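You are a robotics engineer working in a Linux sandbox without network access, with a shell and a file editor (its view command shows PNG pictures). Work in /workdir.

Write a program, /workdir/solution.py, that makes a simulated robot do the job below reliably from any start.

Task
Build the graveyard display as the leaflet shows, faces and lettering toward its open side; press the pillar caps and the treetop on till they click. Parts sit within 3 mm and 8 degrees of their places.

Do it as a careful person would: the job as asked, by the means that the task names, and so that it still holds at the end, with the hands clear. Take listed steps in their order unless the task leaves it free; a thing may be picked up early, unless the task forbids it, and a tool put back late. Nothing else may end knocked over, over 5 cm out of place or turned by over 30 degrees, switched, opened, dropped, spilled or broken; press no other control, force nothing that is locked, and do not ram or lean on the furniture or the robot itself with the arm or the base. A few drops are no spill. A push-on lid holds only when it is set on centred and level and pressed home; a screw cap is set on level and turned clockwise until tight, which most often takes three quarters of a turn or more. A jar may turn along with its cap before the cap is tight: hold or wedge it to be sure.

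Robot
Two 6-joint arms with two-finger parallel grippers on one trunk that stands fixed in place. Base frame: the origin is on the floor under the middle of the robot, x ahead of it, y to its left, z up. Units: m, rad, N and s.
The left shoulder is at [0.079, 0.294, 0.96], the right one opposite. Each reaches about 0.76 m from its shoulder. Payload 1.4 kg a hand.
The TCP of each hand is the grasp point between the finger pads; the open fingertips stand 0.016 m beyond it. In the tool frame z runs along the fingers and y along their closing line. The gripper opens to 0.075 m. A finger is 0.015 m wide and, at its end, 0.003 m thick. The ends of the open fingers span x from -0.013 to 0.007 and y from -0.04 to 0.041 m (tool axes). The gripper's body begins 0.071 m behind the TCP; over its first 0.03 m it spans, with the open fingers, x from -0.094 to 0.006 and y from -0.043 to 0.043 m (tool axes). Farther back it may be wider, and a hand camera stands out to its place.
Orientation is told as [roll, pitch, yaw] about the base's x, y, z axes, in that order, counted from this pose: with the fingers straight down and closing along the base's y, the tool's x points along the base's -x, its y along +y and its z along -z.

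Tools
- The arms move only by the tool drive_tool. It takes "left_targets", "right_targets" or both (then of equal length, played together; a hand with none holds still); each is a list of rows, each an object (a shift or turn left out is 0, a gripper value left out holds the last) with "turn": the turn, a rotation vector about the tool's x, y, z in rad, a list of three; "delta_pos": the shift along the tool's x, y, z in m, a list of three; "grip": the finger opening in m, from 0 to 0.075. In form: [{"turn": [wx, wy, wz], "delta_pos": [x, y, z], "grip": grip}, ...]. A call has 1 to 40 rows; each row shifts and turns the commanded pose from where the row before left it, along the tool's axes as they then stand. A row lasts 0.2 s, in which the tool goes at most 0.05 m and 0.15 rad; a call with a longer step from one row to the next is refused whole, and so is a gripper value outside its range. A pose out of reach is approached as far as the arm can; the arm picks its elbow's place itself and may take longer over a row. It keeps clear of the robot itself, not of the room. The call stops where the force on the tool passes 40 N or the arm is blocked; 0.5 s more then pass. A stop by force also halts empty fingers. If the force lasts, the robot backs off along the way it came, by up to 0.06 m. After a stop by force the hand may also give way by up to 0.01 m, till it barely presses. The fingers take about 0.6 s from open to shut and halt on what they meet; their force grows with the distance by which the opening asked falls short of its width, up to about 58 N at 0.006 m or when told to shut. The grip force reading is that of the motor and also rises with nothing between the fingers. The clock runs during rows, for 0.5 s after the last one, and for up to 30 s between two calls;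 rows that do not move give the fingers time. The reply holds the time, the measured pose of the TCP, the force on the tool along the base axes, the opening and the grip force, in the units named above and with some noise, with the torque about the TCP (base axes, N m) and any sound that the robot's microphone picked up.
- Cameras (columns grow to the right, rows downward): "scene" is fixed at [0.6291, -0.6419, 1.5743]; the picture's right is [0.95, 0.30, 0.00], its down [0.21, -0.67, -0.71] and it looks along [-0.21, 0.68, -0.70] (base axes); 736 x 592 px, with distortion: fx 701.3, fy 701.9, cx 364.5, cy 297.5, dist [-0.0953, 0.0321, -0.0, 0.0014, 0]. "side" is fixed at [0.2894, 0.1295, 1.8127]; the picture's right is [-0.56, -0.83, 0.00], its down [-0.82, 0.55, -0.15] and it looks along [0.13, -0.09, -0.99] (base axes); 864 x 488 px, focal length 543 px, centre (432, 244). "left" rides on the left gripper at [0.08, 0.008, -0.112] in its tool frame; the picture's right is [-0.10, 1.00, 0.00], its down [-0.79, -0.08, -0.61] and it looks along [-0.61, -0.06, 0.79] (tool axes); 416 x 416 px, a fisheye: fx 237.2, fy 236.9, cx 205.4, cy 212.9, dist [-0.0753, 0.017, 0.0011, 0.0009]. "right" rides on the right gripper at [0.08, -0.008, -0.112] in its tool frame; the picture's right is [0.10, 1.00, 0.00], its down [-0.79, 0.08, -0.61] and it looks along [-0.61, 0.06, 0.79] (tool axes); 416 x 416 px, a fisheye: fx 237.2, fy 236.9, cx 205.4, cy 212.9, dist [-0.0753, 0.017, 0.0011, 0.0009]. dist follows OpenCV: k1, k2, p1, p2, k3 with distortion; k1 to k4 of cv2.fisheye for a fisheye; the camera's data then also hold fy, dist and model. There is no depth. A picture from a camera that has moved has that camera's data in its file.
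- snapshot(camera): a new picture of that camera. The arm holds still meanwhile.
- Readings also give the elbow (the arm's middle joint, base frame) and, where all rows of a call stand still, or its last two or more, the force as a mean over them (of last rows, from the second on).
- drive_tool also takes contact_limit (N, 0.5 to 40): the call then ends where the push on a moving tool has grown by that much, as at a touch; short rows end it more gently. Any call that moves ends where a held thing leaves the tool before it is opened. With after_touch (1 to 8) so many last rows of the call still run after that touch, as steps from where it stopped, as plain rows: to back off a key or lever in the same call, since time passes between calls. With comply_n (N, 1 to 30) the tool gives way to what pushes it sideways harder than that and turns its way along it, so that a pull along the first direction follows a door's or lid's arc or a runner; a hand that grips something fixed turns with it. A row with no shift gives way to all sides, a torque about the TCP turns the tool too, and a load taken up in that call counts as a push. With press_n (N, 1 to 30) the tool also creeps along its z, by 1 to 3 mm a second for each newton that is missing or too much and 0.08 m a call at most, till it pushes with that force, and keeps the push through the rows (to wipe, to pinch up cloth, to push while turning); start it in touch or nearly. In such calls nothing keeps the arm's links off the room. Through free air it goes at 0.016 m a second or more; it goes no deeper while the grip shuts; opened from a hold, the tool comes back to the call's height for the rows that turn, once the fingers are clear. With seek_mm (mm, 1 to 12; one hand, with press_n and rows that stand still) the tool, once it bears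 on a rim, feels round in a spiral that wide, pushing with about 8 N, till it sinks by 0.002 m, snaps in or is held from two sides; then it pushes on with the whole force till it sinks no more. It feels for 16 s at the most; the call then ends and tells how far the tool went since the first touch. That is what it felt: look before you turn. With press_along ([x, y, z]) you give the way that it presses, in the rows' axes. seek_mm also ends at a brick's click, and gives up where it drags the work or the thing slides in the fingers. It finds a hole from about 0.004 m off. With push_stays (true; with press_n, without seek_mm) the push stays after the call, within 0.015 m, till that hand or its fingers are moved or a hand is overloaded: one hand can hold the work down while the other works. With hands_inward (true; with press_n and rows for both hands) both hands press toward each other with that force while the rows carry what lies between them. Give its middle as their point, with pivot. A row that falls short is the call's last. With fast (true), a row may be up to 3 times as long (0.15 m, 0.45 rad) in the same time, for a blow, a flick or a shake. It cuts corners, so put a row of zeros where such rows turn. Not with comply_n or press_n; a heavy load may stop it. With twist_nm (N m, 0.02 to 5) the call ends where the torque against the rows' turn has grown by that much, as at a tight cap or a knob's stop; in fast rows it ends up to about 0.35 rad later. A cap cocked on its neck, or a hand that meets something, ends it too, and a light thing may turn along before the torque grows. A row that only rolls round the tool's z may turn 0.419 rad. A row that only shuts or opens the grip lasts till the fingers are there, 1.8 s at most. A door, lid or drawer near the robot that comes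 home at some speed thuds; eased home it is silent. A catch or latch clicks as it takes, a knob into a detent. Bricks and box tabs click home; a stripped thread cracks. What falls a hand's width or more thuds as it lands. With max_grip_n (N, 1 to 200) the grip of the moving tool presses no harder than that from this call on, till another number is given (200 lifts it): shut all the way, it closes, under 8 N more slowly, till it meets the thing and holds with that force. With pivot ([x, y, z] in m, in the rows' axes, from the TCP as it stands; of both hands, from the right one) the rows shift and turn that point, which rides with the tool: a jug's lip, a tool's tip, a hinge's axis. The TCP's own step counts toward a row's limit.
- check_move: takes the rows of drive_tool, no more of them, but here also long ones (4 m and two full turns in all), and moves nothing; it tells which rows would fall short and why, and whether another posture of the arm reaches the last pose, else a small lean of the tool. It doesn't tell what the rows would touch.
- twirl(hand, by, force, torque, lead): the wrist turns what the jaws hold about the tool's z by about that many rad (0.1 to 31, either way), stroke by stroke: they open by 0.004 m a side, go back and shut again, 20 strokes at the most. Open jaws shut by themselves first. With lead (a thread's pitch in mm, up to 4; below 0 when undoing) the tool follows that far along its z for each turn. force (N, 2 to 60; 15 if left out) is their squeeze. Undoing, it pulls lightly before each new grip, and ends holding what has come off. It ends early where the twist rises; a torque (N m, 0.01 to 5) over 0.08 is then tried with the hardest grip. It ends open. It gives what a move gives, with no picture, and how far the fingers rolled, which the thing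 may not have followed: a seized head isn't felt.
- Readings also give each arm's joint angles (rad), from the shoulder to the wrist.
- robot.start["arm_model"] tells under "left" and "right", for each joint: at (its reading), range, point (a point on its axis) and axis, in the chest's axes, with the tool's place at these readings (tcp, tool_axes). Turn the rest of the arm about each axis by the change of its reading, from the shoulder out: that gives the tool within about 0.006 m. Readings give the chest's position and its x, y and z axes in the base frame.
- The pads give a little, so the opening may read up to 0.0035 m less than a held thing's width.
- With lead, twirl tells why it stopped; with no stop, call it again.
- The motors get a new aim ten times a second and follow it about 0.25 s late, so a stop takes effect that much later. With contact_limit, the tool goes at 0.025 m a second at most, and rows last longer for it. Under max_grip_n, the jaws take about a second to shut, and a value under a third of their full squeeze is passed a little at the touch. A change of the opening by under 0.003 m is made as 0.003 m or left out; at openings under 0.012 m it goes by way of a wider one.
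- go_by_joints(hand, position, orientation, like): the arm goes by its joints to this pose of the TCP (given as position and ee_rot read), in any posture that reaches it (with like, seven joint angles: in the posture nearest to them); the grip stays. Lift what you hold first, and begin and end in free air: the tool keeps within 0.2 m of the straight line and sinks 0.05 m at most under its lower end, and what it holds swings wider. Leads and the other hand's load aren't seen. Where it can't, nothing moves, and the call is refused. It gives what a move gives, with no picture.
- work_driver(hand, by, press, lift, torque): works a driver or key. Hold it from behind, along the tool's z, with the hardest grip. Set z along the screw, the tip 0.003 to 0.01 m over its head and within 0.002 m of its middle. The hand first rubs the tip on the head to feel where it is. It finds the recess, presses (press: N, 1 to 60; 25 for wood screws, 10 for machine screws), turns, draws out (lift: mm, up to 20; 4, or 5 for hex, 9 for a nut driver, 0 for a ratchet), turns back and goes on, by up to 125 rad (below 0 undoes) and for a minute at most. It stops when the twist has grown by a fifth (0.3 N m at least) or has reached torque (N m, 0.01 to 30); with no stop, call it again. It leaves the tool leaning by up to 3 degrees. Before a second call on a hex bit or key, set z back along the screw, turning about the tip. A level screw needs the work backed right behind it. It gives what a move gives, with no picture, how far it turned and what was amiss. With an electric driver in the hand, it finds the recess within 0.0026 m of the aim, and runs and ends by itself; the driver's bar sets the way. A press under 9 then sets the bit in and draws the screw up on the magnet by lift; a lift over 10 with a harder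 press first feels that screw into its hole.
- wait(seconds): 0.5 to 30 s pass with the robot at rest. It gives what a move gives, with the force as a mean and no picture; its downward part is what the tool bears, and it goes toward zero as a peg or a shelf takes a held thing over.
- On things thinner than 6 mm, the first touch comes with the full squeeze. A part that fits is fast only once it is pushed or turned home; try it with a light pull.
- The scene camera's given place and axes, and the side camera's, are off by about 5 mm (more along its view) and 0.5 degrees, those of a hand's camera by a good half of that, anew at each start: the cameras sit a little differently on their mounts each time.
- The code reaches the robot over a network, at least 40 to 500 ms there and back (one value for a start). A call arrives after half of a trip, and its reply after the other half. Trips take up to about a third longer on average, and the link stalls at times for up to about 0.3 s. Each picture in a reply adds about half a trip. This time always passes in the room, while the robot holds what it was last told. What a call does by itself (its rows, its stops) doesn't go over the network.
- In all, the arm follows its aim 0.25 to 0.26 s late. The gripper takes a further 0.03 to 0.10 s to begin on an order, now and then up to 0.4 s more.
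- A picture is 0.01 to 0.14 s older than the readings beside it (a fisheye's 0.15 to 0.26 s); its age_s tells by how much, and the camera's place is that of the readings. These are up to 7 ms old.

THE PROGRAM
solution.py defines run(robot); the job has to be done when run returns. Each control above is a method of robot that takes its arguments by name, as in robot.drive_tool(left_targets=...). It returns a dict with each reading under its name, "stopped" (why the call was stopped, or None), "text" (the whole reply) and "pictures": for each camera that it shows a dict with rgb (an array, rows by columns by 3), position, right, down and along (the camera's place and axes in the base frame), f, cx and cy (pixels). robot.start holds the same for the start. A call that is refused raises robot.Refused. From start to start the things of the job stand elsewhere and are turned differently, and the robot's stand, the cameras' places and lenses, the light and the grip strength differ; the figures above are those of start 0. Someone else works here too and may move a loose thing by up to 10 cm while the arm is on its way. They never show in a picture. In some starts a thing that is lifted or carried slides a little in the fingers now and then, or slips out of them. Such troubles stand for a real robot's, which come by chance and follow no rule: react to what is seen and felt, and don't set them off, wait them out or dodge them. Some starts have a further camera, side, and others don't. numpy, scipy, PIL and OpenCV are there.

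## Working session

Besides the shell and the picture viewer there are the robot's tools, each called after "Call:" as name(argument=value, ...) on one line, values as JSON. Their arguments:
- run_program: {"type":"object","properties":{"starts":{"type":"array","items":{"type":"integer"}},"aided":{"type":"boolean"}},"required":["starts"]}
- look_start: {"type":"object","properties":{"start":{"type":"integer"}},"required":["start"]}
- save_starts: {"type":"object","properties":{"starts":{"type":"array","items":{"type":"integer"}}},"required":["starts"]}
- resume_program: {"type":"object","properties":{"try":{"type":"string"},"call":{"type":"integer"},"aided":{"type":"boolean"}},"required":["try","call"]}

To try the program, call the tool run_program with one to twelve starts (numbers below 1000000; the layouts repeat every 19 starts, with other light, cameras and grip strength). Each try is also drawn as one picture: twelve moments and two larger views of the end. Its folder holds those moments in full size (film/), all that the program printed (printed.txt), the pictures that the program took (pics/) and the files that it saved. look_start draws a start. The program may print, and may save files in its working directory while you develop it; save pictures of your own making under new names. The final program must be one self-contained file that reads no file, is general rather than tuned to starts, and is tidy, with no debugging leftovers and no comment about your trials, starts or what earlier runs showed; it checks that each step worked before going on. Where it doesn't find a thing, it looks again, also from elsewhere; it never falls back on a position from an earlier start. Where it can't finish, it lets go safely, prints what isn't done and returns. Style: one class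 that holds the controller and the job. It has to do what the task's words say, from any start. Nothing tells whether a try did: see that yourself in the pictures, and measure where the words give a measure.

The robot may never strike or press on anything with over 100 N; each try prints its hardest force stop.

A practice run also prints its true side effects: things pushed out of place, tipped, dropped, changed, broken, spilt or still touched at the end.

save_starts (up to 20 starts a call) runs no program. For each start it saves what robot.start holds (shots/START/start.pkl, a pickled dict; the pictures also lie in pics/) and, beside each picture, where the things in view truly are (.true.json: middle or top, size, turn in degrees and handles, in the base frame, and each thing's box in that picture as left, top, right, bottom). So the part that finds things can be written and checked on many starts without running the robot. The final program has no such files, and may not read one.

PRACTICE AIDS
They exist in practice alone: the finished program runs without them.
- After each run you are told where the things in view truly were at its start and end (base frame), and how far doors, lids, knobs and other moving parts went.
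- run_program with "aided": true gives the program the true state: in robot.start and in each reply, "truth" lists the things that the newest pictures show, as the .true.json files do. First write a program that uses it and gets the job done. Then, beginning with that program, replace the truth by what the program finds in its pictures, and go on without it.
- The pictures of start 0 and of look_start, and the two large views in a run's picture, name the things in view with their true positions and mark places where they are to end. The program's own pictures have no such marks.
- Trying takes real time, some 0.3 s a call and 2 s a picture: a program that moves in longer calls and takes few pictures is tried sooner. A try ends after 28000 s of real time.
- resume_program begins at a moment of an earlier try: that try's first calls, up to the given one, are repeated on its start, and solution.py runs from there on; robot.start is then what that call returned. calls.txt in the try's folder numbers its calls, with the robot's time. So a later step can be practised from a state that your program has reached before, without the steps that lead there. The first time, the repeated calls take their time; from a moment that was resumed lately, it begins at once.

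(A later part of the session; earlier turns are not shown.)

```bash
cd /workdir; cat src/a_geometry.py src/b_shapes.py src/b_things.py
```

```text
import time
from itertools import product
from types import SimpleNamespace

import cv2
import numpy as np
from scipy.linalg import block_diag
from scipy.sparse.csgraph import shortest_path
from scipy.spatial import ConvexHull
from scipy.spatial.transform import Rotation

cv2.setNumThreads(1)
Record = type("Record", (SimpleNamespace,), {"__eq__": object.__eq__, "__ne__": object.__ne__, "__hash__": object.__hash__})
MM = 0.001
DEG = np.pi / 180
UNITS = np.array([MM, MM, MM, DEG, DEG, DEG])
UP = np.array([0.0, 0.0, 1.0])


# ---------------------------------------------------------------- rigid motions

def turn(vector):
    return cv2.Rodrigues(np.asarray(vector, float))[0]


def turn_vector(matrix):
    return Rotation.from_matrix(matrix).as_rotvec()


def rot_x(a):
    c, s = np.cos(a), np.sin(a)
    return np.array([[1, 0, 0], [0, c, -s], [0, s, c]])


def rot_y(a):
    c, s = np.cos(a), np.sin(a)
    return np.array([[c, 0, s], [0, 1, 0], [-s, 0, c]])


def rot_z(a):
    c, s = np.cos(a), np.sin(a)
    return np.array([[c, -s, 0], [s, c, 0], [0, 0, 1]])


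def pose(position=(0, 0, 0), rotation=None):
    out = np.eye(4)
    out[:3, 3] = position
    if rotation is not None:
        out[:3, :3] = rotation
    return out


def inverse(a):
    return pose(-a[:3, :3].T @ a[:3, 3], a[:3, :3].T)


def apply(a, points):
    return np.asarray(points) @ a[:3, :3].T + a[:3, 3]


def nudged(a, step):
    """The pose shifted by step[:3] and turned about its own origin by step[3:], in outer axes."""
    return pose(a[:3, 3] + step[:3], turn(step[3:]) @ a[:3, :3])


def difference(a, b):
    """The step that nudges b into a."""
    return np.r_[a[:3, 3] - b[:3, 3], turn_vector(a[:3, :3] @ b[:3, :3].T)]


def shifted(a, shift):
    return pose(a[:3, 3] + shift, a[:3, :3])


def turned_about(a, point, vector):
    rotation = turn(vector)
    return pose(point + rotation @ (a[:3, 3] - point), rotation @ a[:3, :3])


def least_turn(start, end):
    """The rotation vector that takes one direction to another."""
    axis = np.cross(start, end)
    return np.arctan2(norm(axis), np.dot(start, end)) * (axis / norm(axis) if norm(axis) > 1e-9 else np.array([1.0, 0, 0]))


def skew(v):
    return np.array([[0, -v[2], v[1]], [v[2], 0, -v[0]], [-v[1], v[0], 0]])


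def norm(v):
    return float(np.linalg.norm(v))


def wrap(angle, period=2 * np.pi):
    return (angle + period / 2) % period - period / 2


def yaw_of(a):
    return np.arctan2(a[1, 0] - a[0, 1], a[0, 0] + a[1, 1])


def lean_of(a):
    return np.arccos(np.clip(a[2, 2], -1, 1))


# ---------------------------------------------------------------- models (sizes in mm)

PAINTS = {
    "table": (150, 178, 196), "grass": (88, 112, 62), "bare": (140, 110, 78), "peg": (190, 160, 120),
    "label": (215, 210, 185), "text": (160, 155, 135), "stone": (135, 135, 138), "groove": (70, 70, 72), "ink": (45, 45, 48), "writing": (100, 100, 103),
    "iron": (32, 32, 32), "bark": (72, 58, 50), "soil": (48, 42, 36), "moss": (45, 62, 32),
    "orange": (225, 115, 40), "yellow": (205, 190, 50), "stalk": (70, 68, 40), "white": (210, 210, 210),
    "hair": (160, 48, 45), "dress": (62, 42, 98), "wood": (200, 165, 115), "hand": (52, 52, 54),
    "paper": (215, 215, 208), "easel": (140, 138, 132), "other": (120, 120, 100),
}
PAINT_COLOURS = np.array(list(PAINTS.values()), float)


def solid(points, paint, holes=()):
    """The convex hull of points, less the solids in holes."""
    points = np.asarray(points, float) * MM
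    hull = ConvexHull(points)
    planes = hull.equations[np.sort(np.unique(np.round(hull.equations, 5), axis=0, return_index=True)[1])]
    corners = points[hull.vertices]
    outline = corners
    if np.ptp(points, axis=0).max() > 40 * MM and len(corners) <= 16:
        outline = np.concatenate([(corners[:, None] * k + corners * (1 - k)).reshape(-1, 3) for k in (0.25, 0.5)])
    return Record(normals=planes[:, :3], offsets=-planes[:, 3], corners=corners, outline=outline,
                  triangles=points[hull.simplices], paint=list(PAINTS).index(paint), holes=holes)


def moved(solids, place):
    out = []
    for part in solids:
        normals = part.normals @ place[:3, :3].T
        out.append(Record(normals=normals, offsets=part.offsets + normals @ place[:3, 3],
                          corners=apply(place, part.corners), outline=apply(place, part.outline),
                          triangles=apply(place, part.triangles), paint=part.paint,
                          holes=moved(part.holes, place)))
    return out


def block(x, y, width, depth, low, high):
    return [(x + i * width / 2, y + j * depth / 2, z) for i in (-1, 1) for j in (-1, 1) for z in (low, high)]


def lathe(profile, x=0.0, y=0.0, sides=20):
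    """Points of a body of revolution about z, from (radius, height) pairs."""
    angles = (np.arange(sides) + 0.5) * 2 * np.pi / sides
    grow = 2 / (1 + np.cos(np.pi / sides))
    return [(x + grow * r * np.cos(a), y + grow * r * np.sin(a), z) for r, z in profile for a in angles]


def egg(centre, radii, sides=12):
    rings = (np.arange(sides // 2) + 0.5) * 2 * np.pi / sides
    return np.array(lathe(zip(np.sin(rings), np.cos(rings)), sides=sides)) * np.multiply(radii, 1.02) + centre


def limb(start, end, start_radius, end_radius, sides=8):
    axis = np.subtract(end, start)
    onto = Rotation.align_vectors([axis], [UP])[0].as_matrix()
    profile = [(0.6 * start_radius, -0.6 * start_radius), (start_radius, 0), (end_radius, norm(axis)),
               (0.6 * end_radius, norm(axis) + 0.6 * end_radius)]
    return np.array(lathe(profile, sides=sides)) @ onto.T + start


def model(solids):
    """Solids gathered into one shape, with tables over all their faces."""
    normals, paints = [], []
    for part in solids:
        for piece, sign in [(part, 1)] + [(hole, -1) for hole in part.holes]:
            piece.first = len(paints)
            normals.append(sign * piece.normals)
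            paints += [piece.paint] * len(piece.normals)
    corners = np.concatenate([part.corners for part in solids])
    low, high = corners.min(0), corners.max(0)
    steps = np.linspace(0, 1, 5 if norm(high - low) > 0.1 else 2)
    frame = low + (high - low) * np.stack(np.meshgrid(steps, steps, steps), -1).reshape(-1, 3)
    return Record(solids=solids, normals=np.concatenate(normals), paints=np.array(paints), low=low, high=high,
                  frame=frame, corners=corners, radius=norm(high - low) / 2, middle=(low + high) / 2)


def thinned(points, spacing):
    return points[np.unique(np.round(points / spacing), axis=0, return_index=True)[1]]


def skin(shape, spacing):
    """Points all over the outside of a shape."""
    points = [shape.corners]
    for triangle in np.concatenate([part.triangles for part in shape.solids]):
        count = int(np.ptp(triangle, axis=0).max() / (0.7 * spacing)) + 1
        if count > 1:
            i, j = np.triu_indices(count + 1)
            points.append(np.stack([i, j - i, count - j], 1) @ triangle / count)
    return thinned(np.concatenate(points), spacing)


def depth_outside(solids, points):
    """How far each point lies outside the nearest of the solids (a little less near their edges)."""
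    return np.min([(part.normals @ points.T - part.offsets[:, None]).max(0) for part in solids], 0)


def plinth_shape():
    pockets = [block(i * 68, j * 68, 18.8, 18.8, 4, 18) for i in (-1, 1) for j in (-1, 1)]
    pockets += [block(4, 38, 31, 10.8, 4, 18), block(42, 38, 13, 8.8, 4, 18), block(4, 4, 25.2, 33.2, 4, 18),
                lathe([(8.5, 4), (8.5, 18)], -36, 36)]
    return model([solid(block(0, 0, 168, 168, 0, 16), "grass", [solid(pocket, "bare") for pocket in pockets]),
                  solid(block(0, -74, 84.3, 13.3, 15, 16.3), "label"), solid(block(0, -74, 77, 5.5, 15, 16.35), "text")]
                 + [solid(lathe([(2.7, 15), (2.7, 25.2), (2, 27)], x, y, 12), "peg")
                    for x, y in ((-38, -2), (42, -6), (-36, -42), (6, -46))])


def pillar_shape():
    grooves = [solid(block(s * 10.1, 0, 10, 5.2, 11.8, 70), "groove") for s in (-1, 1)]
    grooves += [solid(block(0, s * 10.1, 5.2, 10, 11.8, 70), "groove") for s in (-1, 1)]
    return model([solid(block(0, 0, 18, 18, 0, 10.6), "stone"),
                  solid(block(0, 0, 17.7, 17.7, 9.6, 57.2), "stone", grooves),
                  solid(lathe([(4.3, 56), (4.3, 61.3), (1.9, 64.3)], sides=10), "stone")])


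def cap_shape():
    return model([solid(lathe([(11.5, 0), (11.7, 5), (11.3, 7.4), (3, 8.8)], sides=16), "stone",
                        [solid(lathe([(4.2, -3), (4.2, 7)], sides=10), "groove")]),
                  solid(egg((0, 0, 16), (6.65, 6.65, 6.5)), "stone")])


def headstone_shape():
    outline = [(15 * np.cos(a), 39.7 + 14.9 * np.sin(a)) for a in np.linspace(0, np.pi, 9)] + [(15, 0), (-15, 0)]
    return model([solid([(x, y, z) for x, z in outline for y in (-5, 5)], "stone"),
                  solid(block(0, -5, 21, 0.2, 37.3, 44.4), "writing")])


def cross_shape():
    return model([solid(block(0, 0, 12, 8, 0, 57.5), "stone"), solid(block(0, 0, 28, 8, 37, 46), "stone")])


def trunk_shape():
    return model([solid(lathe([(7.6, 0), (7.6, 13.6), (6, 61.4)], sides=14), "bark"),
                  solid(lathe([(2.8, 60), (2.8, 68.3), (0.8, 71)], sides=10), "bark")])


def treetop_shape():
    boughs = [[(-3.7, 1.2, 13.5), (-9.6, 7.8, 28.4), (-9.8, 10.3, 33.9), (-16.3, 12, 47.2)],
              [(5.9, 4.1, 16.9), (11.4, 6.1, 26.4), (15.5, 6.4, 35.1), (20.3, 10.3, 42.7)],
              [(0.6, -3.9, 15.7), (1.4, -9.7, 23.1), (-1.4, -12.9, 33.5), (0.5, -19.4, 41.5)]]
    twigs = [[(-10.5, 5.4, 25.8), (-17.3, 2.4, 28.9), (-21.9, 1, 35.7)], [(-10, 9, 32.6), (-4.8, 10.2, 38.4), (0.7, 12, 47.8)],
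             [(14.8, 5, 31.9), (11.5, 0, 39.9), (11.4, -3.3, 47.8)], [(-1.5, -11.9, 35), (-3.7, -8.6, 39), (-7.1, -5, 48.4)],
             [(0.1, -9.5, 24.7), (8.7, -15.7, 28.7), (12.5, -19, 35.3)]]
    solids = [solid(lathe([(8.2, 0), (8.5, 3.5), (8.4, 12.3), (3.6, 20.6)], sides=14), "bark",
                    [solid(lathe([(3.8, -3), (3.8, 10)], sides=10), "soil")])]
    for lines, radii in ((boughs, (3.2, 2.7, 1.95, 0.95)), (twigs, (1.6, 1.2, 0.55))):
        solids += [solid(limb(line[i], line[i + 1], radii[i], radii[i + 1], 6), "bark")
                   for line in lines for i in range(len(line) - 1)]
    return model(solids)


def mound_shape():
    moss = np.array(lathe([(1, 20.5), (1, 24), (0.71, 26.5)], sides=12)) * (12, 16.1, 1)
    return model([solid(block(0, 0, 23.8, 32, 0, 21.5), "soil"), solid(moss, "moss")])


def pumpkin_shape(paint, radii, height, top):
    profile = zip(radii, np.array([0, 0.13, 0.36, 0.6, 0.85, 1]) * height)
    return model([solid(lathe(profile, sides=14), paint),
                  solid(lathe([(2.6, height - 2), (1.6, top)], sides=6), "stalk")])


def ghost_shape():
    sheet = solid(lathe([(11.8, 0), (9.7, 27), (8.8, 33), (6.5, 37), (3.5, 39)], sides=16), "white")
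    eyes = [solid(egg((s * 3.85, -8.3, 28.9), (1.7, 1.2, 2.2), 6), "ink") for s in (-1, 1)]
    return model([sheet, solid(egg((0, -9.5, 21.9), (1.8, 1.2, 2.5), 6), "ink")] + eyes)


def doll_shape():
    solids = [solid(lathe([(11, 0), (11.5, 3), (10.4, 11), (7.3, 20.5)], sides=14), "dress"),
              solid(egg((0, -0.2, 32.1), (10.5, 10.5, 10.5)), "white"),
              solid(egg((0, 0, 0), (13.3, 12.8, 9.1)) @ rot_x(-0.75).T + (0, 4.5, 35.9), "hair"),
              solid(lathe([(10.5, 21), (9.5, 24)], sides=10), "white"),
              solid(egg((0, -10.6, 32.9), (1.5, 1, 1.3), 6), "hair")]
    for s in (-1, 1):
        solids += [solid(limb((s * 9.6, -1.4, 17.7), (s * 10.5, -7.4, 9.4), 2.3, 2.3, 6), "white"),
                   solid(limb((s * 5.8, -6, 4.2), (s * 7.9, -16, 3.9), 3.1, 3.1, 6), "white"),
                   solid(egg((s * 8, -17, 4.6), (3.1, 2.6, 4.6), 6), "ink"),
                   solid(egg((s * 3.9, -9, 35.3), (1.3, 1, 1.3), 6), "ink")]
    return model(solids)


def fence_shape():
    solids = [solid(block(s * 59.7, 0, 5.6, 3.6, 0, 44), "iron") for s in (-1, 1)]
    solids += [solid(block(0, 0, 123, 4, low, high), "iron") for low, high in ((4, 8), (30, 33.3))]
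    for x in np.arange(-5, 6) * 9.83:
        solids += [solid(block(x, 0, 1.9, 1.9, 4, 39.2), "iron"),
                   solid(block(x, 0, 3.9, 1.9, 39, 39.2) + [(x, 0, 44)], "iron")]
    return model(solids)


def rack_shape():
    slots = [solid(block(0, k * 38.2, 128, 5.6, 4, 30), "bare") for k in (-1, 0, 1)]
    return model([solid(block(0, 0, 142.6, 107.4, 0, 14.6), "wood", slots)])


def stand_shape():
    slots = [block(-51.9, 0, 31.4, 11, 4, 30), block(7.5, 0, 14, 9, 4, 30), lathe([(8.7, 4), (8.7, 30)], 61.8, 0, 14)]
    return model([solid(block(0, 0, 156, 40, 0, 13), "wood", [solid(slot, "bare") for slot in slots])])


def leaflet_shape(x=0.0, y=0.0):
    """A leaning card on its easel, from the middle of its foot."""
    card = [(x + i * 210, y + j + 99 * k, 280 * k) for i in (-1, 1) for j in (0, 3) for k in (0, 1)]
    return model([solid(card, "paper"), solid(block(x, y + 68, 420, 130, 0, 3) + card[1::2], "easel")])


def bench_shape():
    """The table, the wall and the other kit, from the middle of the fence rack."""
    return model([solid(block(500, -2, 1250, 500, -30, 0), "table"), solid(block(500, 455, 2400, 400, -100, 900), "easel"),
                  solid(block(533.5, -102.5, 47, 195, 0, 14), "wood"), solid(block(533, -125, 22, 130, 14, 32), "other"),
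                  solid(lathe([(4, 14), (4, 95)], 533, -18, 6), "wood"), solid(egg((533, -18, 106), (19, 19, 23), 8), "other"),
                  solid(block(840, -95, 520, 270, 0, 35), "other"), solid(block(840, -40, 400, 110, 0, 90), "other")]
                 + leaflet_shape(740, 110).solids)


def hand_shape(side, gap):
    """The two fingers and their slides, in the tool's frame."""
    def section(z, outer, far, inner):
        return [(x, y, z) for x in (6.3, far) for y in (inner, outer)]

    def slab(x0, x1, y0, y1, z0, z1):
        return [(x, y, z) for x in (x0, x1) for y in (y0, y1) for z in (z0, z1)]

    def finger(points, s):
        return solid([(x, side * s * (gap / MM / 2 + y), z) for x, y, z in points], "hand")

    solids = []
    knuckle = section(-4.3, 5.3, -20.9, 0.6)
    for s, upper in ((1, section(-51.3, 24, -59.5, 3.2) + section(-70.7, 24.5, -75.5, 4.2)),
                     (-1, section(-55.1, 25.8, -62.6, 3.4) + section(-62.7, 25.3, -68.9, 3.8))):
        solids += [finger(section(15.5, 2.75, -4.8, 0.4) + section(9.3, 4.5, -10.9, 0.5) + knuckle, s),
                   finger(knuckle + upper, s)]
    return model(solids + [finger(slab(7, -12, -34.6, 5, -64.5, -70.7), 1), finger(slab(7, -12, -34.6, -6, -70.7, -78), 1),
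                           finger(slab(-80, 0, 4, 24.5, -70.7, -66.7), 1)])


PALM = model([solid(block(-40, 0, 96, 92, -99, -73), "hand"), solid(lathe([(33, -95), (33, -170)], -44, 0, 12), "hand")])


BEAM = model([solid(block(60, 0, 270, 900, 815, 900), "hand"), solid(lathe([(45, 900), (45, 1900)], 10, 0, 8), "hand")])
FURNITURE = model(bench_shape().solids[1:])
TABLE = 0.74
ROUND = 24
X, Y, Z = np.eye(3)


def make_kind(name, shape, turns, pinches=(), rests=(), rights=0, bulk=None, rough=0.2):
    """turns: in how many yaws it looks the same. pinches: middle, yaw of the closing line (None for any) and width.

    rests: what points up when it lies on the table. rights: from what lean, in degrees, it falls upright."""
    return Record(name=name, shape=shape, turns=turns, pinches=pinches, rights=rights, bulk=bulk or shape, grasps=None,
                  rough=rough * MM,
                  rests=[np.array(up) / norm(up) for up in (Z, *rests)], points=skin(bulk or shape, 0.006))


def upright_pinches(heights, yaw, width):
    return [((0, 0, z), yaw, width) for z in heights]


KINDS = {kind.name: kind for kind in [
    make_kind("plinth", plinth_shape(), 1, rough=0.08), make_kind("rack", rack_shape(), 2), make_kind("stand", stand_shape(), 1),
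    make_kind("leaflet", leaflet_shape(), 1),
    make_kind("yellow pumpkin", pumpkin_shape("yellow", (7.5, 9.8, 11.3, 11.2, 9.2, 5), 18.3, 23.6), ROUND,
              upright_pinches([8], None, 23), [X, (1, 0, -1)], 20, rough=0.4),
    make_kind("orange pumpkin", pumpkin_shape("orange", (8, 12.3, 14.7, 14.6, 12, 5), 23.5, 28.8), ROUND,
              upright_pinches([11], None, 30), [X, (1, 0, -1)], 20, rough=0.4),
    make_kind("mound", mound_shape(), 2, upright_pinches([10, 18.5], 0, 24) + upright_pinches([10, 18.5], 90, 32),
              [X, Y, -Z], 20, rough=0.3),
    make_kind("cross", cross_shape(), 2, upright_pinches([26, 41, 51], 90, 8) + upright_pinches([26, 53], 0, 12)
              + upright_pinches([41.5], 0, 28), [Y]),
    make_kind("headstone", headstone_shape(), 1, upright_pinches([28, 42], 90, 10) + upright_pinches([22, 34], 0, 30),
              [X, -X, Y, -Y]),
    make_kind("doll", doll_shape(), 1, upright_pinches([15.5], None, 22), [X, -X, -Y, (0, 1, 0.2)],
              bulk=model([solid(lathe([(11.5, 0), (11.5, 20), (10, 38), (5, 45)], sides=16), "dress"),
                          solid(block(0, -10, 21, 16, 0, 7), "white")]), rough=0.5),
    make_kind("ghost", ghost_shape(), 1, upright_pinches([12, 20], None, 22), [X, -X, Y, -Y], rough=0.4),
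    make_kind("trunk", trunk_shape(), ROUND, upright_pinches([26, 40, 54], None, 14), [X]),
    make_kind("pillar", pillar_shape(), 4, upright_pinches([24, 37, 49], 0, 18), [X]),
    make_kind("fence", fence_shape(), 2, [((x, 0, z), 90, 4) for x in (0, -30, 30) for z in (32, 38)], [Y],
              bulk=model([solid(block(0, 0, 125, 4, 0, 44), "iron")]), rough=0.12),
    make_kind("cap", cap_shape(), ROUND, upright_pinches([7], None, 23.4), [X, (0.9, 0, -0.42)], 30),
    make_kind("treetop", treetop_shape(), 1, upright_pinches([6], None, 17),
              [(-0.06, -0.99, 0.1), (0.89, 0.44, 0.1), (-0.8, 0.6, 0.1)], rough=0.4)]}


def make_seat(name, kind, x, y, z, depth, yaw=0, on=()):
    """A place on the plinth: how deep the part goes in, and the seats whose parts carry it."""
    return Record(name=name, kind=KINDS[kind], place=pose(np.array([x, y, z]) * MM, rot_z(yaw * DEG)),
                  depth=depth * MM, on=on, clicks=kind in ("cap", "treetop"))


CORNERS = {"back left": (-68, 68), "back right": (68, 68), "front left": (-68, -68), "front right": (68, -68)}
SEATS = [make_seat(kind, kind, x, y, z, 12 if z == 4 else 11) for kind, x, y, z in (
    ("yellow pumpkin", -36, -42, 16), ("orange pumpkin", 42, -6, 16), ("mound", 4, 4, 4), ("cross", 42, 38, 4),
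    ("headstone", 4, 38, 4), ("doll", 6, -46, 16), ("ghost", -38, -2, 16), ("trunk", -36, 36, 4))]
SEATS += [make_seat(corner + " pillar", "pillar", x, y, 4, 12) for corner, (x, y) in CORNERS.items()]
SEATS += [make_seat("back fence", "fence", 0, 68, 16, 45.5, 0, ("back left pillar", "back right pillar")),
          make_seat("left fence", "fence", -68, 0, 16, 45.5, 90, ("front left pillar", "back left pillar")),
          make_seat("right fence", "fence", 68, 0, 16, 45.5, 90, ("front right pillar", "back right pillar"))]
SEATS += [make_seat(corner + " cap", "cap", x, y, 61.5, 7.2, 0, (corner + " pillar",)) for corner, (x, y) in CORNERS.items()]
SEATS += [make_seat("treetop", "treetop", -36, 36, 65.4, 9.6, 0, ("trunk",))]
```

```bash
cd /workdir; cat src/c_vision.py src/d_arms.py
```

```text
# ---------------------------------------------------------------- cameras

SUBPIXELS = np.array([[0.125, -0.375], [0.375, 0.125], [-0.125, 0.375], [-0.375, -0.125]])
LUMA = np.array([0.299, 0.587, 0.114], np.float32)
HUE_BLUR = 1.15
STRESS_HUE = (2.2 * np.eye(3) - 1.2 * LUMA).astype(np.float32)


def to_pixels(lens, points):
    """Pixels of points given in the camera's frame."""
    x, y, z = np.moveaxis(np.asarray(points, float), -1, 0)
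    k = lens.dist
    if lens.fisheye:
        radius = np.hypot(x, y) + 1e-12
        angle = np.minimum(np.arctan2(radius, z), 1.7)
        a2 = angle * angle
        scale = angle * (1 + a2 * (k[0] + a2 * (k[1] + a2 * (k[2] + a2 * k[3])))) / radius
        x, y = x * scale, y * scale
    else:
        z = np.maximum(z, 1e-3)
        x, y = x / z, y / z
        r2 = np.minimum(x * x + y * y, 1.5)
        scale = 1 + r2 * (k[0] + r2 * (k[1] + r2 * k[4]))
        x, y = (x * scale + 2 * k[2] * x * y + k[3] * (r2 + 2 * x * x),
                y * scale + 2 * k[3] * x * y + k[2] * (r2 + 2 * y * y))
    return np.stack([lens.fx * x + lens.cx, lens.fy * y + lens.cy], -1)


def to_rays(lens, pixels):
    """Unit rays, in the camera's frame, through pixels."""
    pixels = np.asarray(pixels, float)
    x, y = (pixels[..., 0] - lens.cx) / lens.fx, (pixels[..., 1] - lens.cy) / lens.fy
    k = lens.dist
    if lens.fisheye:
        radius = np.hypot(x, y) + 1e-12
        angle = radius
        for _ in range(8):
            a2 = angle * angle
            angle = radius / (1 + a2 * (k[0] + a2 * (k[1] + a2 * (k[2] + a2 * k[3]))))
        return np.stack([np.sin(angle) * x / radius, np.sin(angle) * y / radius, np.cos(angle)], -1)
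    a, b = x, y
    for _ in range(6):
        r2 = a * a + b * b
        scale = 1 + r2 * (k[0] + r2 * (k[1] + r2 * k[4]))
        a, b = ((x - 2 * k[2] * a * b - k[3] * (r2 + 2 * a * a)) / scale,
                (y - 2 * k[3] * a * b - k[2] * (r2 + 2 * b * b)) / scale)
    rays = np.stack([a, b, np.ones_like(a)], -1)
    return rays / np.linalg.norm(rays, axis=-1, keepdims=True)


def make_lens(picture):
    height, width = picture["rgb"].shape[:2]
    dist = picture.get("dist")
    lens = Record(fx=picture["f"], fy=picture.get("fy", picture["f"]), cx=picture["cx"] - 0.5,
                  cy=picture["cy"] - 0.5, dist=np.zeros(5) if dist is None else np.r_[dist, 0.0], width=width,
                  height=height, fisheye=picture.get("model") == "fisheye", blur=0.6)
    grid = np.stack(np.meshgrid(np.arange(width), np.arange(height)), -1)
    lens.centre_rays = to_rays(lens, grid).astype(np.float32)
    lens.rays = np.empty((3, 4, height, width), np.float32)
    for i, offset in enumerate(SUBPIXELS):
        lens.rays[:, i] = np.moveaxis(to_rays(lens, grid + offset), -1, 0)
    along_u, along_v = np.gradient(lens.centre_rays, axis=1), np.gradient(lens.centre_rays, axis=0)
    area = np.sum(np.cross(along_u, along_v) * lens.centre_rays, -1, keepdims=True)
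    lens.du = np.cross(along_v, lens.centre_rays) / area
    lens.dv = np.cross(lens.centre_rays, along_u) / area
    lens.usable = np.ones((height, width), bool)
    if lens.fisheye:
        lens.usable = np.hypot(grid[..., 0] - lens.cx, grid[..., 1] - lens.cy) < 0.555 * width
    return lens


def given_pose(picture):
    u, _, vt = np.linalg.svd(np.array([picture["right"], picture["down"], picture["along"]], float).T)
    return pose(picture["position"], u @ vt)


def pixel_box(lens, points, margin, within=None):
    """Left, top, right and bottom of the pixels that points in the camera's frame cover, or None."""
    pixels = to_pixels(lens, points)
    within = within or (0, 0, lens.width, lens.height)
    low, high = pixels.min(0) - margin, pixels.max(0) + margin + 1
    box = (max(int(low[0]), within[0]), max(int(low[1]), within[1]),
           min(int(high[0]), within[2]), min(int(high[1]), within[3]))
    return box if box[2] > box[0] and box[3] > box[1] and points[:, 2].max() > 0.01 else None


# ---------------------------------------------------------------- drawing models

def pierce(part, place, rays):
    """Nearness (1 / distance) at which rays enter and leave a convex solid; low bits hold the face."""
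    normals = part.normals @ place[:3, :3].T
    gaps = part.offsets + normals @ place[:3, 3]
    gaps[np.abs(gaps) < 1e-7] = 1e-7
    order = np.argsort(gaps > 0, kind="stable").astype(np.int32)
    facing = int(np.sum(gaps < 0))
    nearness = (normals / gaps[:, None])[order].astype(np.float32) @ rays.reshape(3, -1)
    bits = nearness.view(np.int32)
    bits &= ~255
    bits |= order[:, None]
    shape = rays.shape[1:]
    enter = bits[:facing].min(0) if facing else np.zeros(bits.shape[1], np.int32)
    return enter.reshape(shape), np.maximum(bits[facing:].max(0), 0).reshape(shape)


def draw(lens, bodies, box, fine=True):
    """Nearness and face number (0 for none) that each subpixel in the box sees of the bodies."""
    samples = slice(0, 4 if fine else 1)
    size = (samples.stop, box[3] - box[1], box[2] - box[0])
    nearest, faces = np.zeros(size, np.int32), np.zeros(size, np.int32)
    first = 1
    for body in bodies:
        shape, place = body.shape, body.place
        if pixel_box(lens, apply(place, shape.frame), 3, box):
            for part in shape.solids:
                own = pixel_box(lens, apply(place, part.outline), 1.5, box)
                if not own:
                    continue
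                enter, leave = pierce(part, place, lens.rays[:, samples, own[1]:own[3], own[0]:own[2]])
                face = (enter & 255) + (first + part.first)
                for hole in part.holes:
                    cut = pixel_box(lens, apply(place, hole.outline), 1.5, own)
                    if cut:
                        start, end = pierce(hole, place, lens.rays[:, samples, cut[1]:cut[3], cut[0]:cut[2]])
                        area = np.s_[:, cut[1] - own[1]:cut[3] - own[1], cut[0] - own[0]:cut[2] - own[0]]
                        through = (start >= enter[area]) & (end < enter[area])
                        np.copyto(enter[area], end, where=through)
                        np.copyto(face[area], (end & 255) + (first + hole.first), where=through)
                area = np.s_[:, own[1] - box[1]:own[3] - box[1], own[0] - box[0]:own[2] - box[0]]
                seen = (enter > leave) & (enter > nearest[area])
                np.copyto(nearest[area], enter, where=seen)
                np.copyto(faces[area], face, where=seen)
        first += len(shape.normals)
    return nearest.view(np.float32), faces


def blurred(image, sigma):
    return cv2.GaussianBlur(image, (0, 0), sigma, borderType=cv2.BORDER_REPLICATE)


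def as_filmed(image, sigma):
    """The image as a camera with this blur gives it; cameras blur hue more than brightness."""
    hue = blurred(image, np.hypot(sigma, HUE_BLUR))
    return hue + (blurred(image @ LUMA, sigma) - hue @ LUMA)[..., None]


def smoothed(image, sigma):
    size = 2 * int(1.2 * sigma) + 1
    for _ in range(2):
        image = cv2.blur(image, (size, size), borderType=cv2.BORDER_REPLICATE)
    return image


def make_palette(bodies, view):
    """Starting colours of all faces: paint, lit from above, in the camera's cast."""
    up = view.pose[2, :3]
    owner = np.concatenate([[0]] + [np.full(len(b.shape.normals), i + 1) for i, b in enumerate(bodies)])
    paint = np.concatenate([[0]] + [b.shape.paints for b in bodies])
    rise = np.concatenate([[1.0]] + [b.shape.normals @ (b.place[:3, :3].T @ up) for b in bodies])
    return Record(owner=owner, group=owner * len(PAINTS) + paint, count=len(bodies) + 1,
                  base=(PAINT_COLOURS[paint] * view.cast * (0.72 + 0.28 * rise[:, None])).astype(np.float32),
                  shade=np.zeros(len(owner)), tint=np.zeros(((len(bodies) + 1) * len(PAINTS), 3)), light=None)


def imitate(image, usable, faces, palette, sigma, reach, rounds, freedom=1.0):
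    """Paint the drawn faces so that they look like the image. Returns the painting and pixel weights.

    Faces get their own brightness, paints their own tint, every body a smooth field of light, and
    the background a smooth field of colour."""
    count, (height, width) = palette.count, faces.shape[1:]
    owners = palette.owner[faces]
    present = np.flatnonzero(np.bincount(owners.ravel(), minlength=count))
    cover = {k: (owners == k).mean(0, dtype=np.float32) for k in present}
    spread = {k: blurred(cover[k], sigma) for k in present}
    lookup = owners * (height * width) + np.arange(height * width).reshape(height, width)
    scale = 3.0 + 0.05 * blurred(image, 2.0).sum(-1) / 3
    fresh = palette.light is None
    if fresh:
        palette.light = np.ones((count, height, width), np.float32)
        pure = (spread[0] ** 6 if 0 in spread else 0) * usable + np.float32(1e-6)
        wide = smoothed(image * pure[..., None], 3 * reach) / smoothed(pure, 3 * reach)[..., None]
        palette.ground = ((smoothed(image * pure[..., None], reach) + 0.02 * wide)
                          / (smoothed(pure, reach) + 0.02)[..., None])
    for step in range(rounds + 1):
        colours = palette.base * np.exp(palette.shade[:, None] + palette.tint[palette.group]).astype(np.float32)
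        colours[0] = 0
        light = palette.light.ravel()[lookup]
        painting = (colours.take(faces, 0) * light[..., None]).mean(0)
        if 0 in cover:
            painting += cover[0][..., None] * palette.ground
        painting = as_filmed(painting, sigma)
        error = image - painting
        stressed = cv2.transform(error, STRESS_HUE)
        misfit = np.einsum("ijk,ijk->ij", stressed, stressed) / (3 * scale * scale)
        weight = usable / (1 + misfit / (40.0 if fresh and step < 2 else 6.0))
        if step == rounds:
            return Record(painting=painting, error=stressed, weight=weight / (scale * scale), misfit=misfit,
                          spread=spread)
        bright = painting.sum(-1) + 12
        ratio = np.clip(error.sum(-1) / bright, -0.7, 1.0)
        if 0 in cover:
            share = weight * spread[0] ** 2
            palette.ground += (smoothed(error * share[..., None], reach)
                               / (smoothed(share, reach) + 0.02)[..., None])
        for k in present[present > 0]:
            share = weight * spread[k] ** 2
            if fresh and step == 0:
                change = np.sum(share * ratio * bright) / (np.sum(share * bright) + 1)
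            else:
                change = 0.6 * smoothed(share * ratio, reach) / (smoothed(share, reach) + 0.05)
            palette.light[k] *= 1 + change
        if fresh and step == 0:
            continue
        seen, group = faces[0].ravel(), palette.group[faces[0]].ravel()
        share = (weight * bright / bright.mean()).ravel()
        stiff = 3.0 / freedom
        palette.shade += 0.6 * ((np.bincount(seen, share * ratio.ravel(), len(colours)) - stiff * palette.shade)
                                / (np.bincount(seen, share, len(colours)) + stiff))
        hue = ((error - ratio[..., None] * painting) * (3 / bright[..., None])).reshape(-1, 3)
        total = np.bincount(group, share, len(palette.tint))
        stiff = (5.0 + 0.15 * total) / freedom
        for c in range(3):
            palette.tint[:, c] += ((np.bincount(group, share * hue[:, c], len(total)) - stiff * palette.tint[:, c])
                                   / (total + stiff))


def pose_equations(lens, box, nearness, faces, palette, copy, index, origin):
    """Normal equations for the nudge of one body that makes the painting more like the image."""
    kernel = np.ones((5, 5), np.uint8)
    own = palette.owner[faces] == index + 1
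    mine = cv2.dilate(np.where(own, nearness, 0).max(0), kernel)
    others = cv2.dilate(np.where(own, 0, nearness).max(0), kernel)
    painting = cv2.transform(copy.painting, STRESS_HUE)
    slope_u = cv2.Sobel(painting, cv2.CV_32F, 1, 0, ksize=1, scale=0.5, borderType=cv2.BORDER_REPLICATE)
    slope_v = cv2.Sobel(painting, cv2.CV_32F, 0, 1, ksize=1, scale=0.5, borderType=cv2.BORDER_REPLICATE)
    sharp = np.einsum("ijk,ijk->ij", slope_u, slope_u) + np.einsum("ijk,ijk->ij", slope_v, slope_v)
    rows, columns = np.nonzero((mine > 0) & (mine >= others) & (sharp * copy.weight > 0.05))
    at = (rows + box[1], columns + box[0])
    near = mine[rows, columns, None]
    arm = lens.centre_rays[at] / near - origin
    pull = -(slope_u[rows, columns, :, None] * lens.du[at][:, None]
             + slope_v[rows, columns, :, None] * lens.dv[at][:, None]) * near[..., None]
    jacobian = np.concatenate([pull, np.cross(arm[:, None], pull)], -1).reshape(-1, 6)
    weighted = jacobian * np.repeat(copy.weight[rows, columns], 3)[:, None]
    return weighted.T @ jacobian, weighted.T @ copy.error[rows, columns].ravel()


def match(view, bodies, box, levels):
    """Nudge the bodies that have a prior (mean pose and information) until their drawing fits the view.

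    levels lists the extra blur of each round, in pixels. Each such body gets its evidence."""
    lens = view.lens
    area = np.s_[box[1]:box[3], box[0]:box[2]]
    sharp = view.image[area]
    usable = view.usable[area].astype(np.float32)
    palette = make_palette(bodies, view)
    for extra in levels:
        image = blurred(sharp, extra) if extra else sharp
        nearness, faces = draw(lens, bodies, box, fine=extra < 1.2)
        copy = imitate(image, usable, faces, palette, np.hypot(lens.blur, extra), 3.0 + 3 * extra,
                       3 if palette.light is None else 1, freedom=1 / (1 + extra * extra))
        for index, body in enumerate(bodies):
            if body.prior is None:
                continue
            normal, pull = pose_equations(lens, box, nearness, faces, palette, copy, index, body.place[:3, 3])
            trust = 0.05 / (1 + extra)
            keep = np.linalg.inv(np.eye(6) + 0.7 * trust * normal @ body.roughness(body.place))
            information = 0.35 * trust * (keep @ normal + normal @ keep.T)
            body.evidence = Record(place=body.place, information=information, pull=trust * keep @ pull)
            mean, firmness = body.prior
            step = np.linalg.solve(information + firmness, body.evidence.pull + firmness @ difference(mean, body.place))
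            limit = (1.5 + 1.5 * extra) * norm(body.place[:3, 3]) / lens.fx
            moved = norm(np.cross(step[:3], body.place[:3, 3])) / norm(body.place[:3, 3])
            body.place = nudged(body.place, step * min(1.0, limit / (moved + 0.5 * body.shape.radius * norm(step[3:]) + 1e-9)))
    copy.faces, copy.palette, copy.box = faces, palette, box
    return copy


def model_spread(thing, place):
    """Covariance of the error that a thing's imperfect model leaves in its fitted pose."""
    middle = apply(place, thing.shape.middle)
    rough, radius = thing.kind.rough, thing.shape.radius
    spread = np.diag([(0.8 * rough) ** 2] * 3 + [(2 * rough / radius) ** 2] * 3)
    spread[:3, :3] += np.outer(middle, middle) * (3 * rough / radius) ** 2
    if thing.kind.turns == ROUND:
        spread[3:, 3:] += np.outer(place[:3, 2], place[:3, 2]) * 100
    back = lever(place[:3, 3] - middle)
    return back @ spread @ back.T


def sighting(origin, frame, place, information, pull=np.zeros(6)):
    """Evidence on a frame's pose as seen from origin, taken at a pose near the true one."""
    return Record(origin=origin, frame=frame, place=place, information=information, pull=pull)


# ---------------------------------------------------------------- the arms

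JOINT_LOW = np.array([-2.583, -1.536, 0.035, -1.536, 0.035, -2.059])
JOINT_HIGH = np.array([3.019, 2.059, 3.054, 1.536, 3.107, 2.059])
JOINT_READINGS = [0, 1, 3, 4, 5, 6]
JOINT_LAG = np.array([4.0, 16.0, 10.0, 9.5, 9.5, 7.3]) * 1e-3
UPPER_ARM, FOREARM, ELBOW_BEND = 0.264, np.hypot(0.245, 0.06), np.arctan2(0.06, 0.245)
WRIST_TO_TOOL = np.array([0.044, 0, 0.1664])
LINKS = np.array([pose(offset) for offset in ((0, 0, 0), (0.02, 0, 0), (0, 0, UPPER_ARM), (-0.06, 0, 0.245),
                                              (0, 0, 0.074), (0, 0, 0), WRIST_TO_TOOL)])
JOINT_AXES = np.array([2, 1, 1, 1, 0, 2])
JOINT_STIFFNESS = np.array([80.0, 80.0, 75.0, 10.0, 10.0, 10.0])
LINK_MASSES = [(1, (0, 0, 0.13), 1.2), (2, (-0.05, 0, 0.12), 0.9), (3, (0, 0, 0.06), 0.4), (4, (0, 0, 0.03), 0.35),
               (5, (0.005, 0, 0.07), 0.7)]
CAMERA_MOUNTS = {1: pose((0.08, 0.008, -0.1116), turn((-0.4950, -0.5468, 1.6012))),
                 -1: pose((0.08, -0.008, -0.1116), turn((-0.5330, -0.4824, 1.4158)))}
DOWNWARD = np.diag([-1.0, 1.0, -1.0])

# What lies between a joint's reading and its true angle, in mrad, as mean and spread: wander with the
# posture, offset, sag per N m, play against the last motion, and play taken up by the wrist's weight.
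FLAW_MEANS = np.r_[np.zeros(12), 0.74, 0, 5, 6, -2.7, -0.8, -0.1, -0.4, -1.2, -0.8, 2.2, 0.9, 0.7] * 1e-3
FLAW_SPREADS = np.r_[0.6, 0.6, 0.7, 1.5, 1.5, 1.5, 7, 9, 9, 40, 25, 40, 0.3, 0.7, 1.4, 6, 0.9, 0.5, 0.4, 0.6, 0.8, 0.8,
                     1, 0.7, 0.7] * 1e-3


def arm_root(side):
    return pose((0.06, 0.3 * side, 0.96))


def arm_frames(side, q):
    """The frames of the six joints and of the tool, from the arm's root, for one or many sets of angles."""
    angles = (np.asarray(q) - [0, 0, 0, 0, np.pi / 2, 0]) * [-side, 1, 1, 1, -side, -side]
    frames = np.broadcast_to(LINKS, angles.shape[:-1] + LINKS.shape).copy()
    joints, i, j = np.arange(6), (JOINT_AXES + 1) % 3, (JOINT_AXES + 2) % 3
    frames[..., joints, i, i] = frames[..., joints, j, j] = np.cos(angles)
    frames[..., joints, j, i], frames[..., joints, i, j] = np.sin(angles), -np.sin(angles)
    for k in range(1, 7):
        frames[..., k, :, :] = frames[..., k - 1, :, :] @ frames[..., k, :, :]
    return frames


def joint_axes(side, frames):
    return np.array([-side * UP, frames[1, :3, 1], frames[2, :3, 1], frames[3, :3, 1], -side * frames[4, :3, 0],
                     -side * frames[5, :3, 2]])


def arm_jacobian(side, frames):
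    axes = joint_axes(side, frames)
    return np.vstack([np.cross(axes, frames[6, :3, 3] - frames[:6, :3, 3]).T, axes.T])


def solve_arm(side, tools):
    """Joint angles for tool poses given from the arm's root, and how much the stretched arm has to spare."""
    turns = tools[..., :3, :3]
    wrist = tools[..., :3, 3] - turns @ WRIST_TO_TOOL
    bearing = np.arctan2(wrist[..., 1], wrist[..., 0])
    c, s = np.cos(bearing)[..., None], np.sin(bearing)[..., None]
    ahead, across = c * turns[..., 0, :] + s * turns[..., 1, :], c * turns[..., 1, :] - s * turns[..., 0, :]
    swing = np.arcsin(np.clip(-across[..., 2], -1, 1))
    pitch = np.arctan2(ahead[..., 2], turns[..., 2, 2]) % (2 * np.pi)
    roll = np.arctan2(across[..., 0], across[..., 1])
    x = np.hypot(wrist[..., 0], wrist[..., 1]) - 0.02 - 0.074 * np.sin(pitch)
    y = wrist[..., 2] - 0.074 * np.cos(pitch)
    span = np.hypot(x, y)
    bend = np.arccos(np.clip((span ** 2 - UPPER_ARM ** 2 - FOREARM ** 2) / (2 * UPPER_ARM * FOREARM), -1, 1))
    shoulder = np.arctan2(x, y) - np.arctan2(FOREARM * np.sin(bend), UPPER_ARM + FOREARM * np.cos(bend))
    q = np.stack([-side * bearing, shoulder, bend + ELBOW_BEND, pitch - shoulder - bend - ELBOW_BEND,
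                  np.pi / 2 - side * swing, -side * roll], -1)
    return q, UPPER_ARM + FOREARM - span


def flaw_table(side, q, way):
    """The matrix that turns an arm's flaws into errors of its joint angles."""
    frames = arm_frames(side, q)
    moments = np.zeros((6, 3))
    for link, centre, mass in LINK_MASSES:
        moments[:link + 1] += 9.81 * mass * (apply(frames[link], centre) - frames[:link + 1, :3, 3])
    axes = joint_axes(side, frames)
    load = moments[:, 0] * axes[:, 1] - moments[:, 1] * axes[:, 0]
    return np.hstack([np.eye(6), np.eye(6), np.diag(load)[:, 1:5], np.diag(way), np.diag(np.tanh(load / 0.03))[:, 3:]])


def hand_turn(bearing, tilt):
    """A hand that points down, then is tilted so that its fingers reach out toward the bearing."""
    return rot_z(bearing) @ rot_y(-tilt) @ DOWNWARD


def lever(offset):
    """The matrix that carries a nudge about one point over to a point this far from it."""
    out = np.eye(6)
    out[:3, 3:] = -skew(offset)
    return out


def both(rotation):
    return np.kron(np.eye(2), rotation)
```

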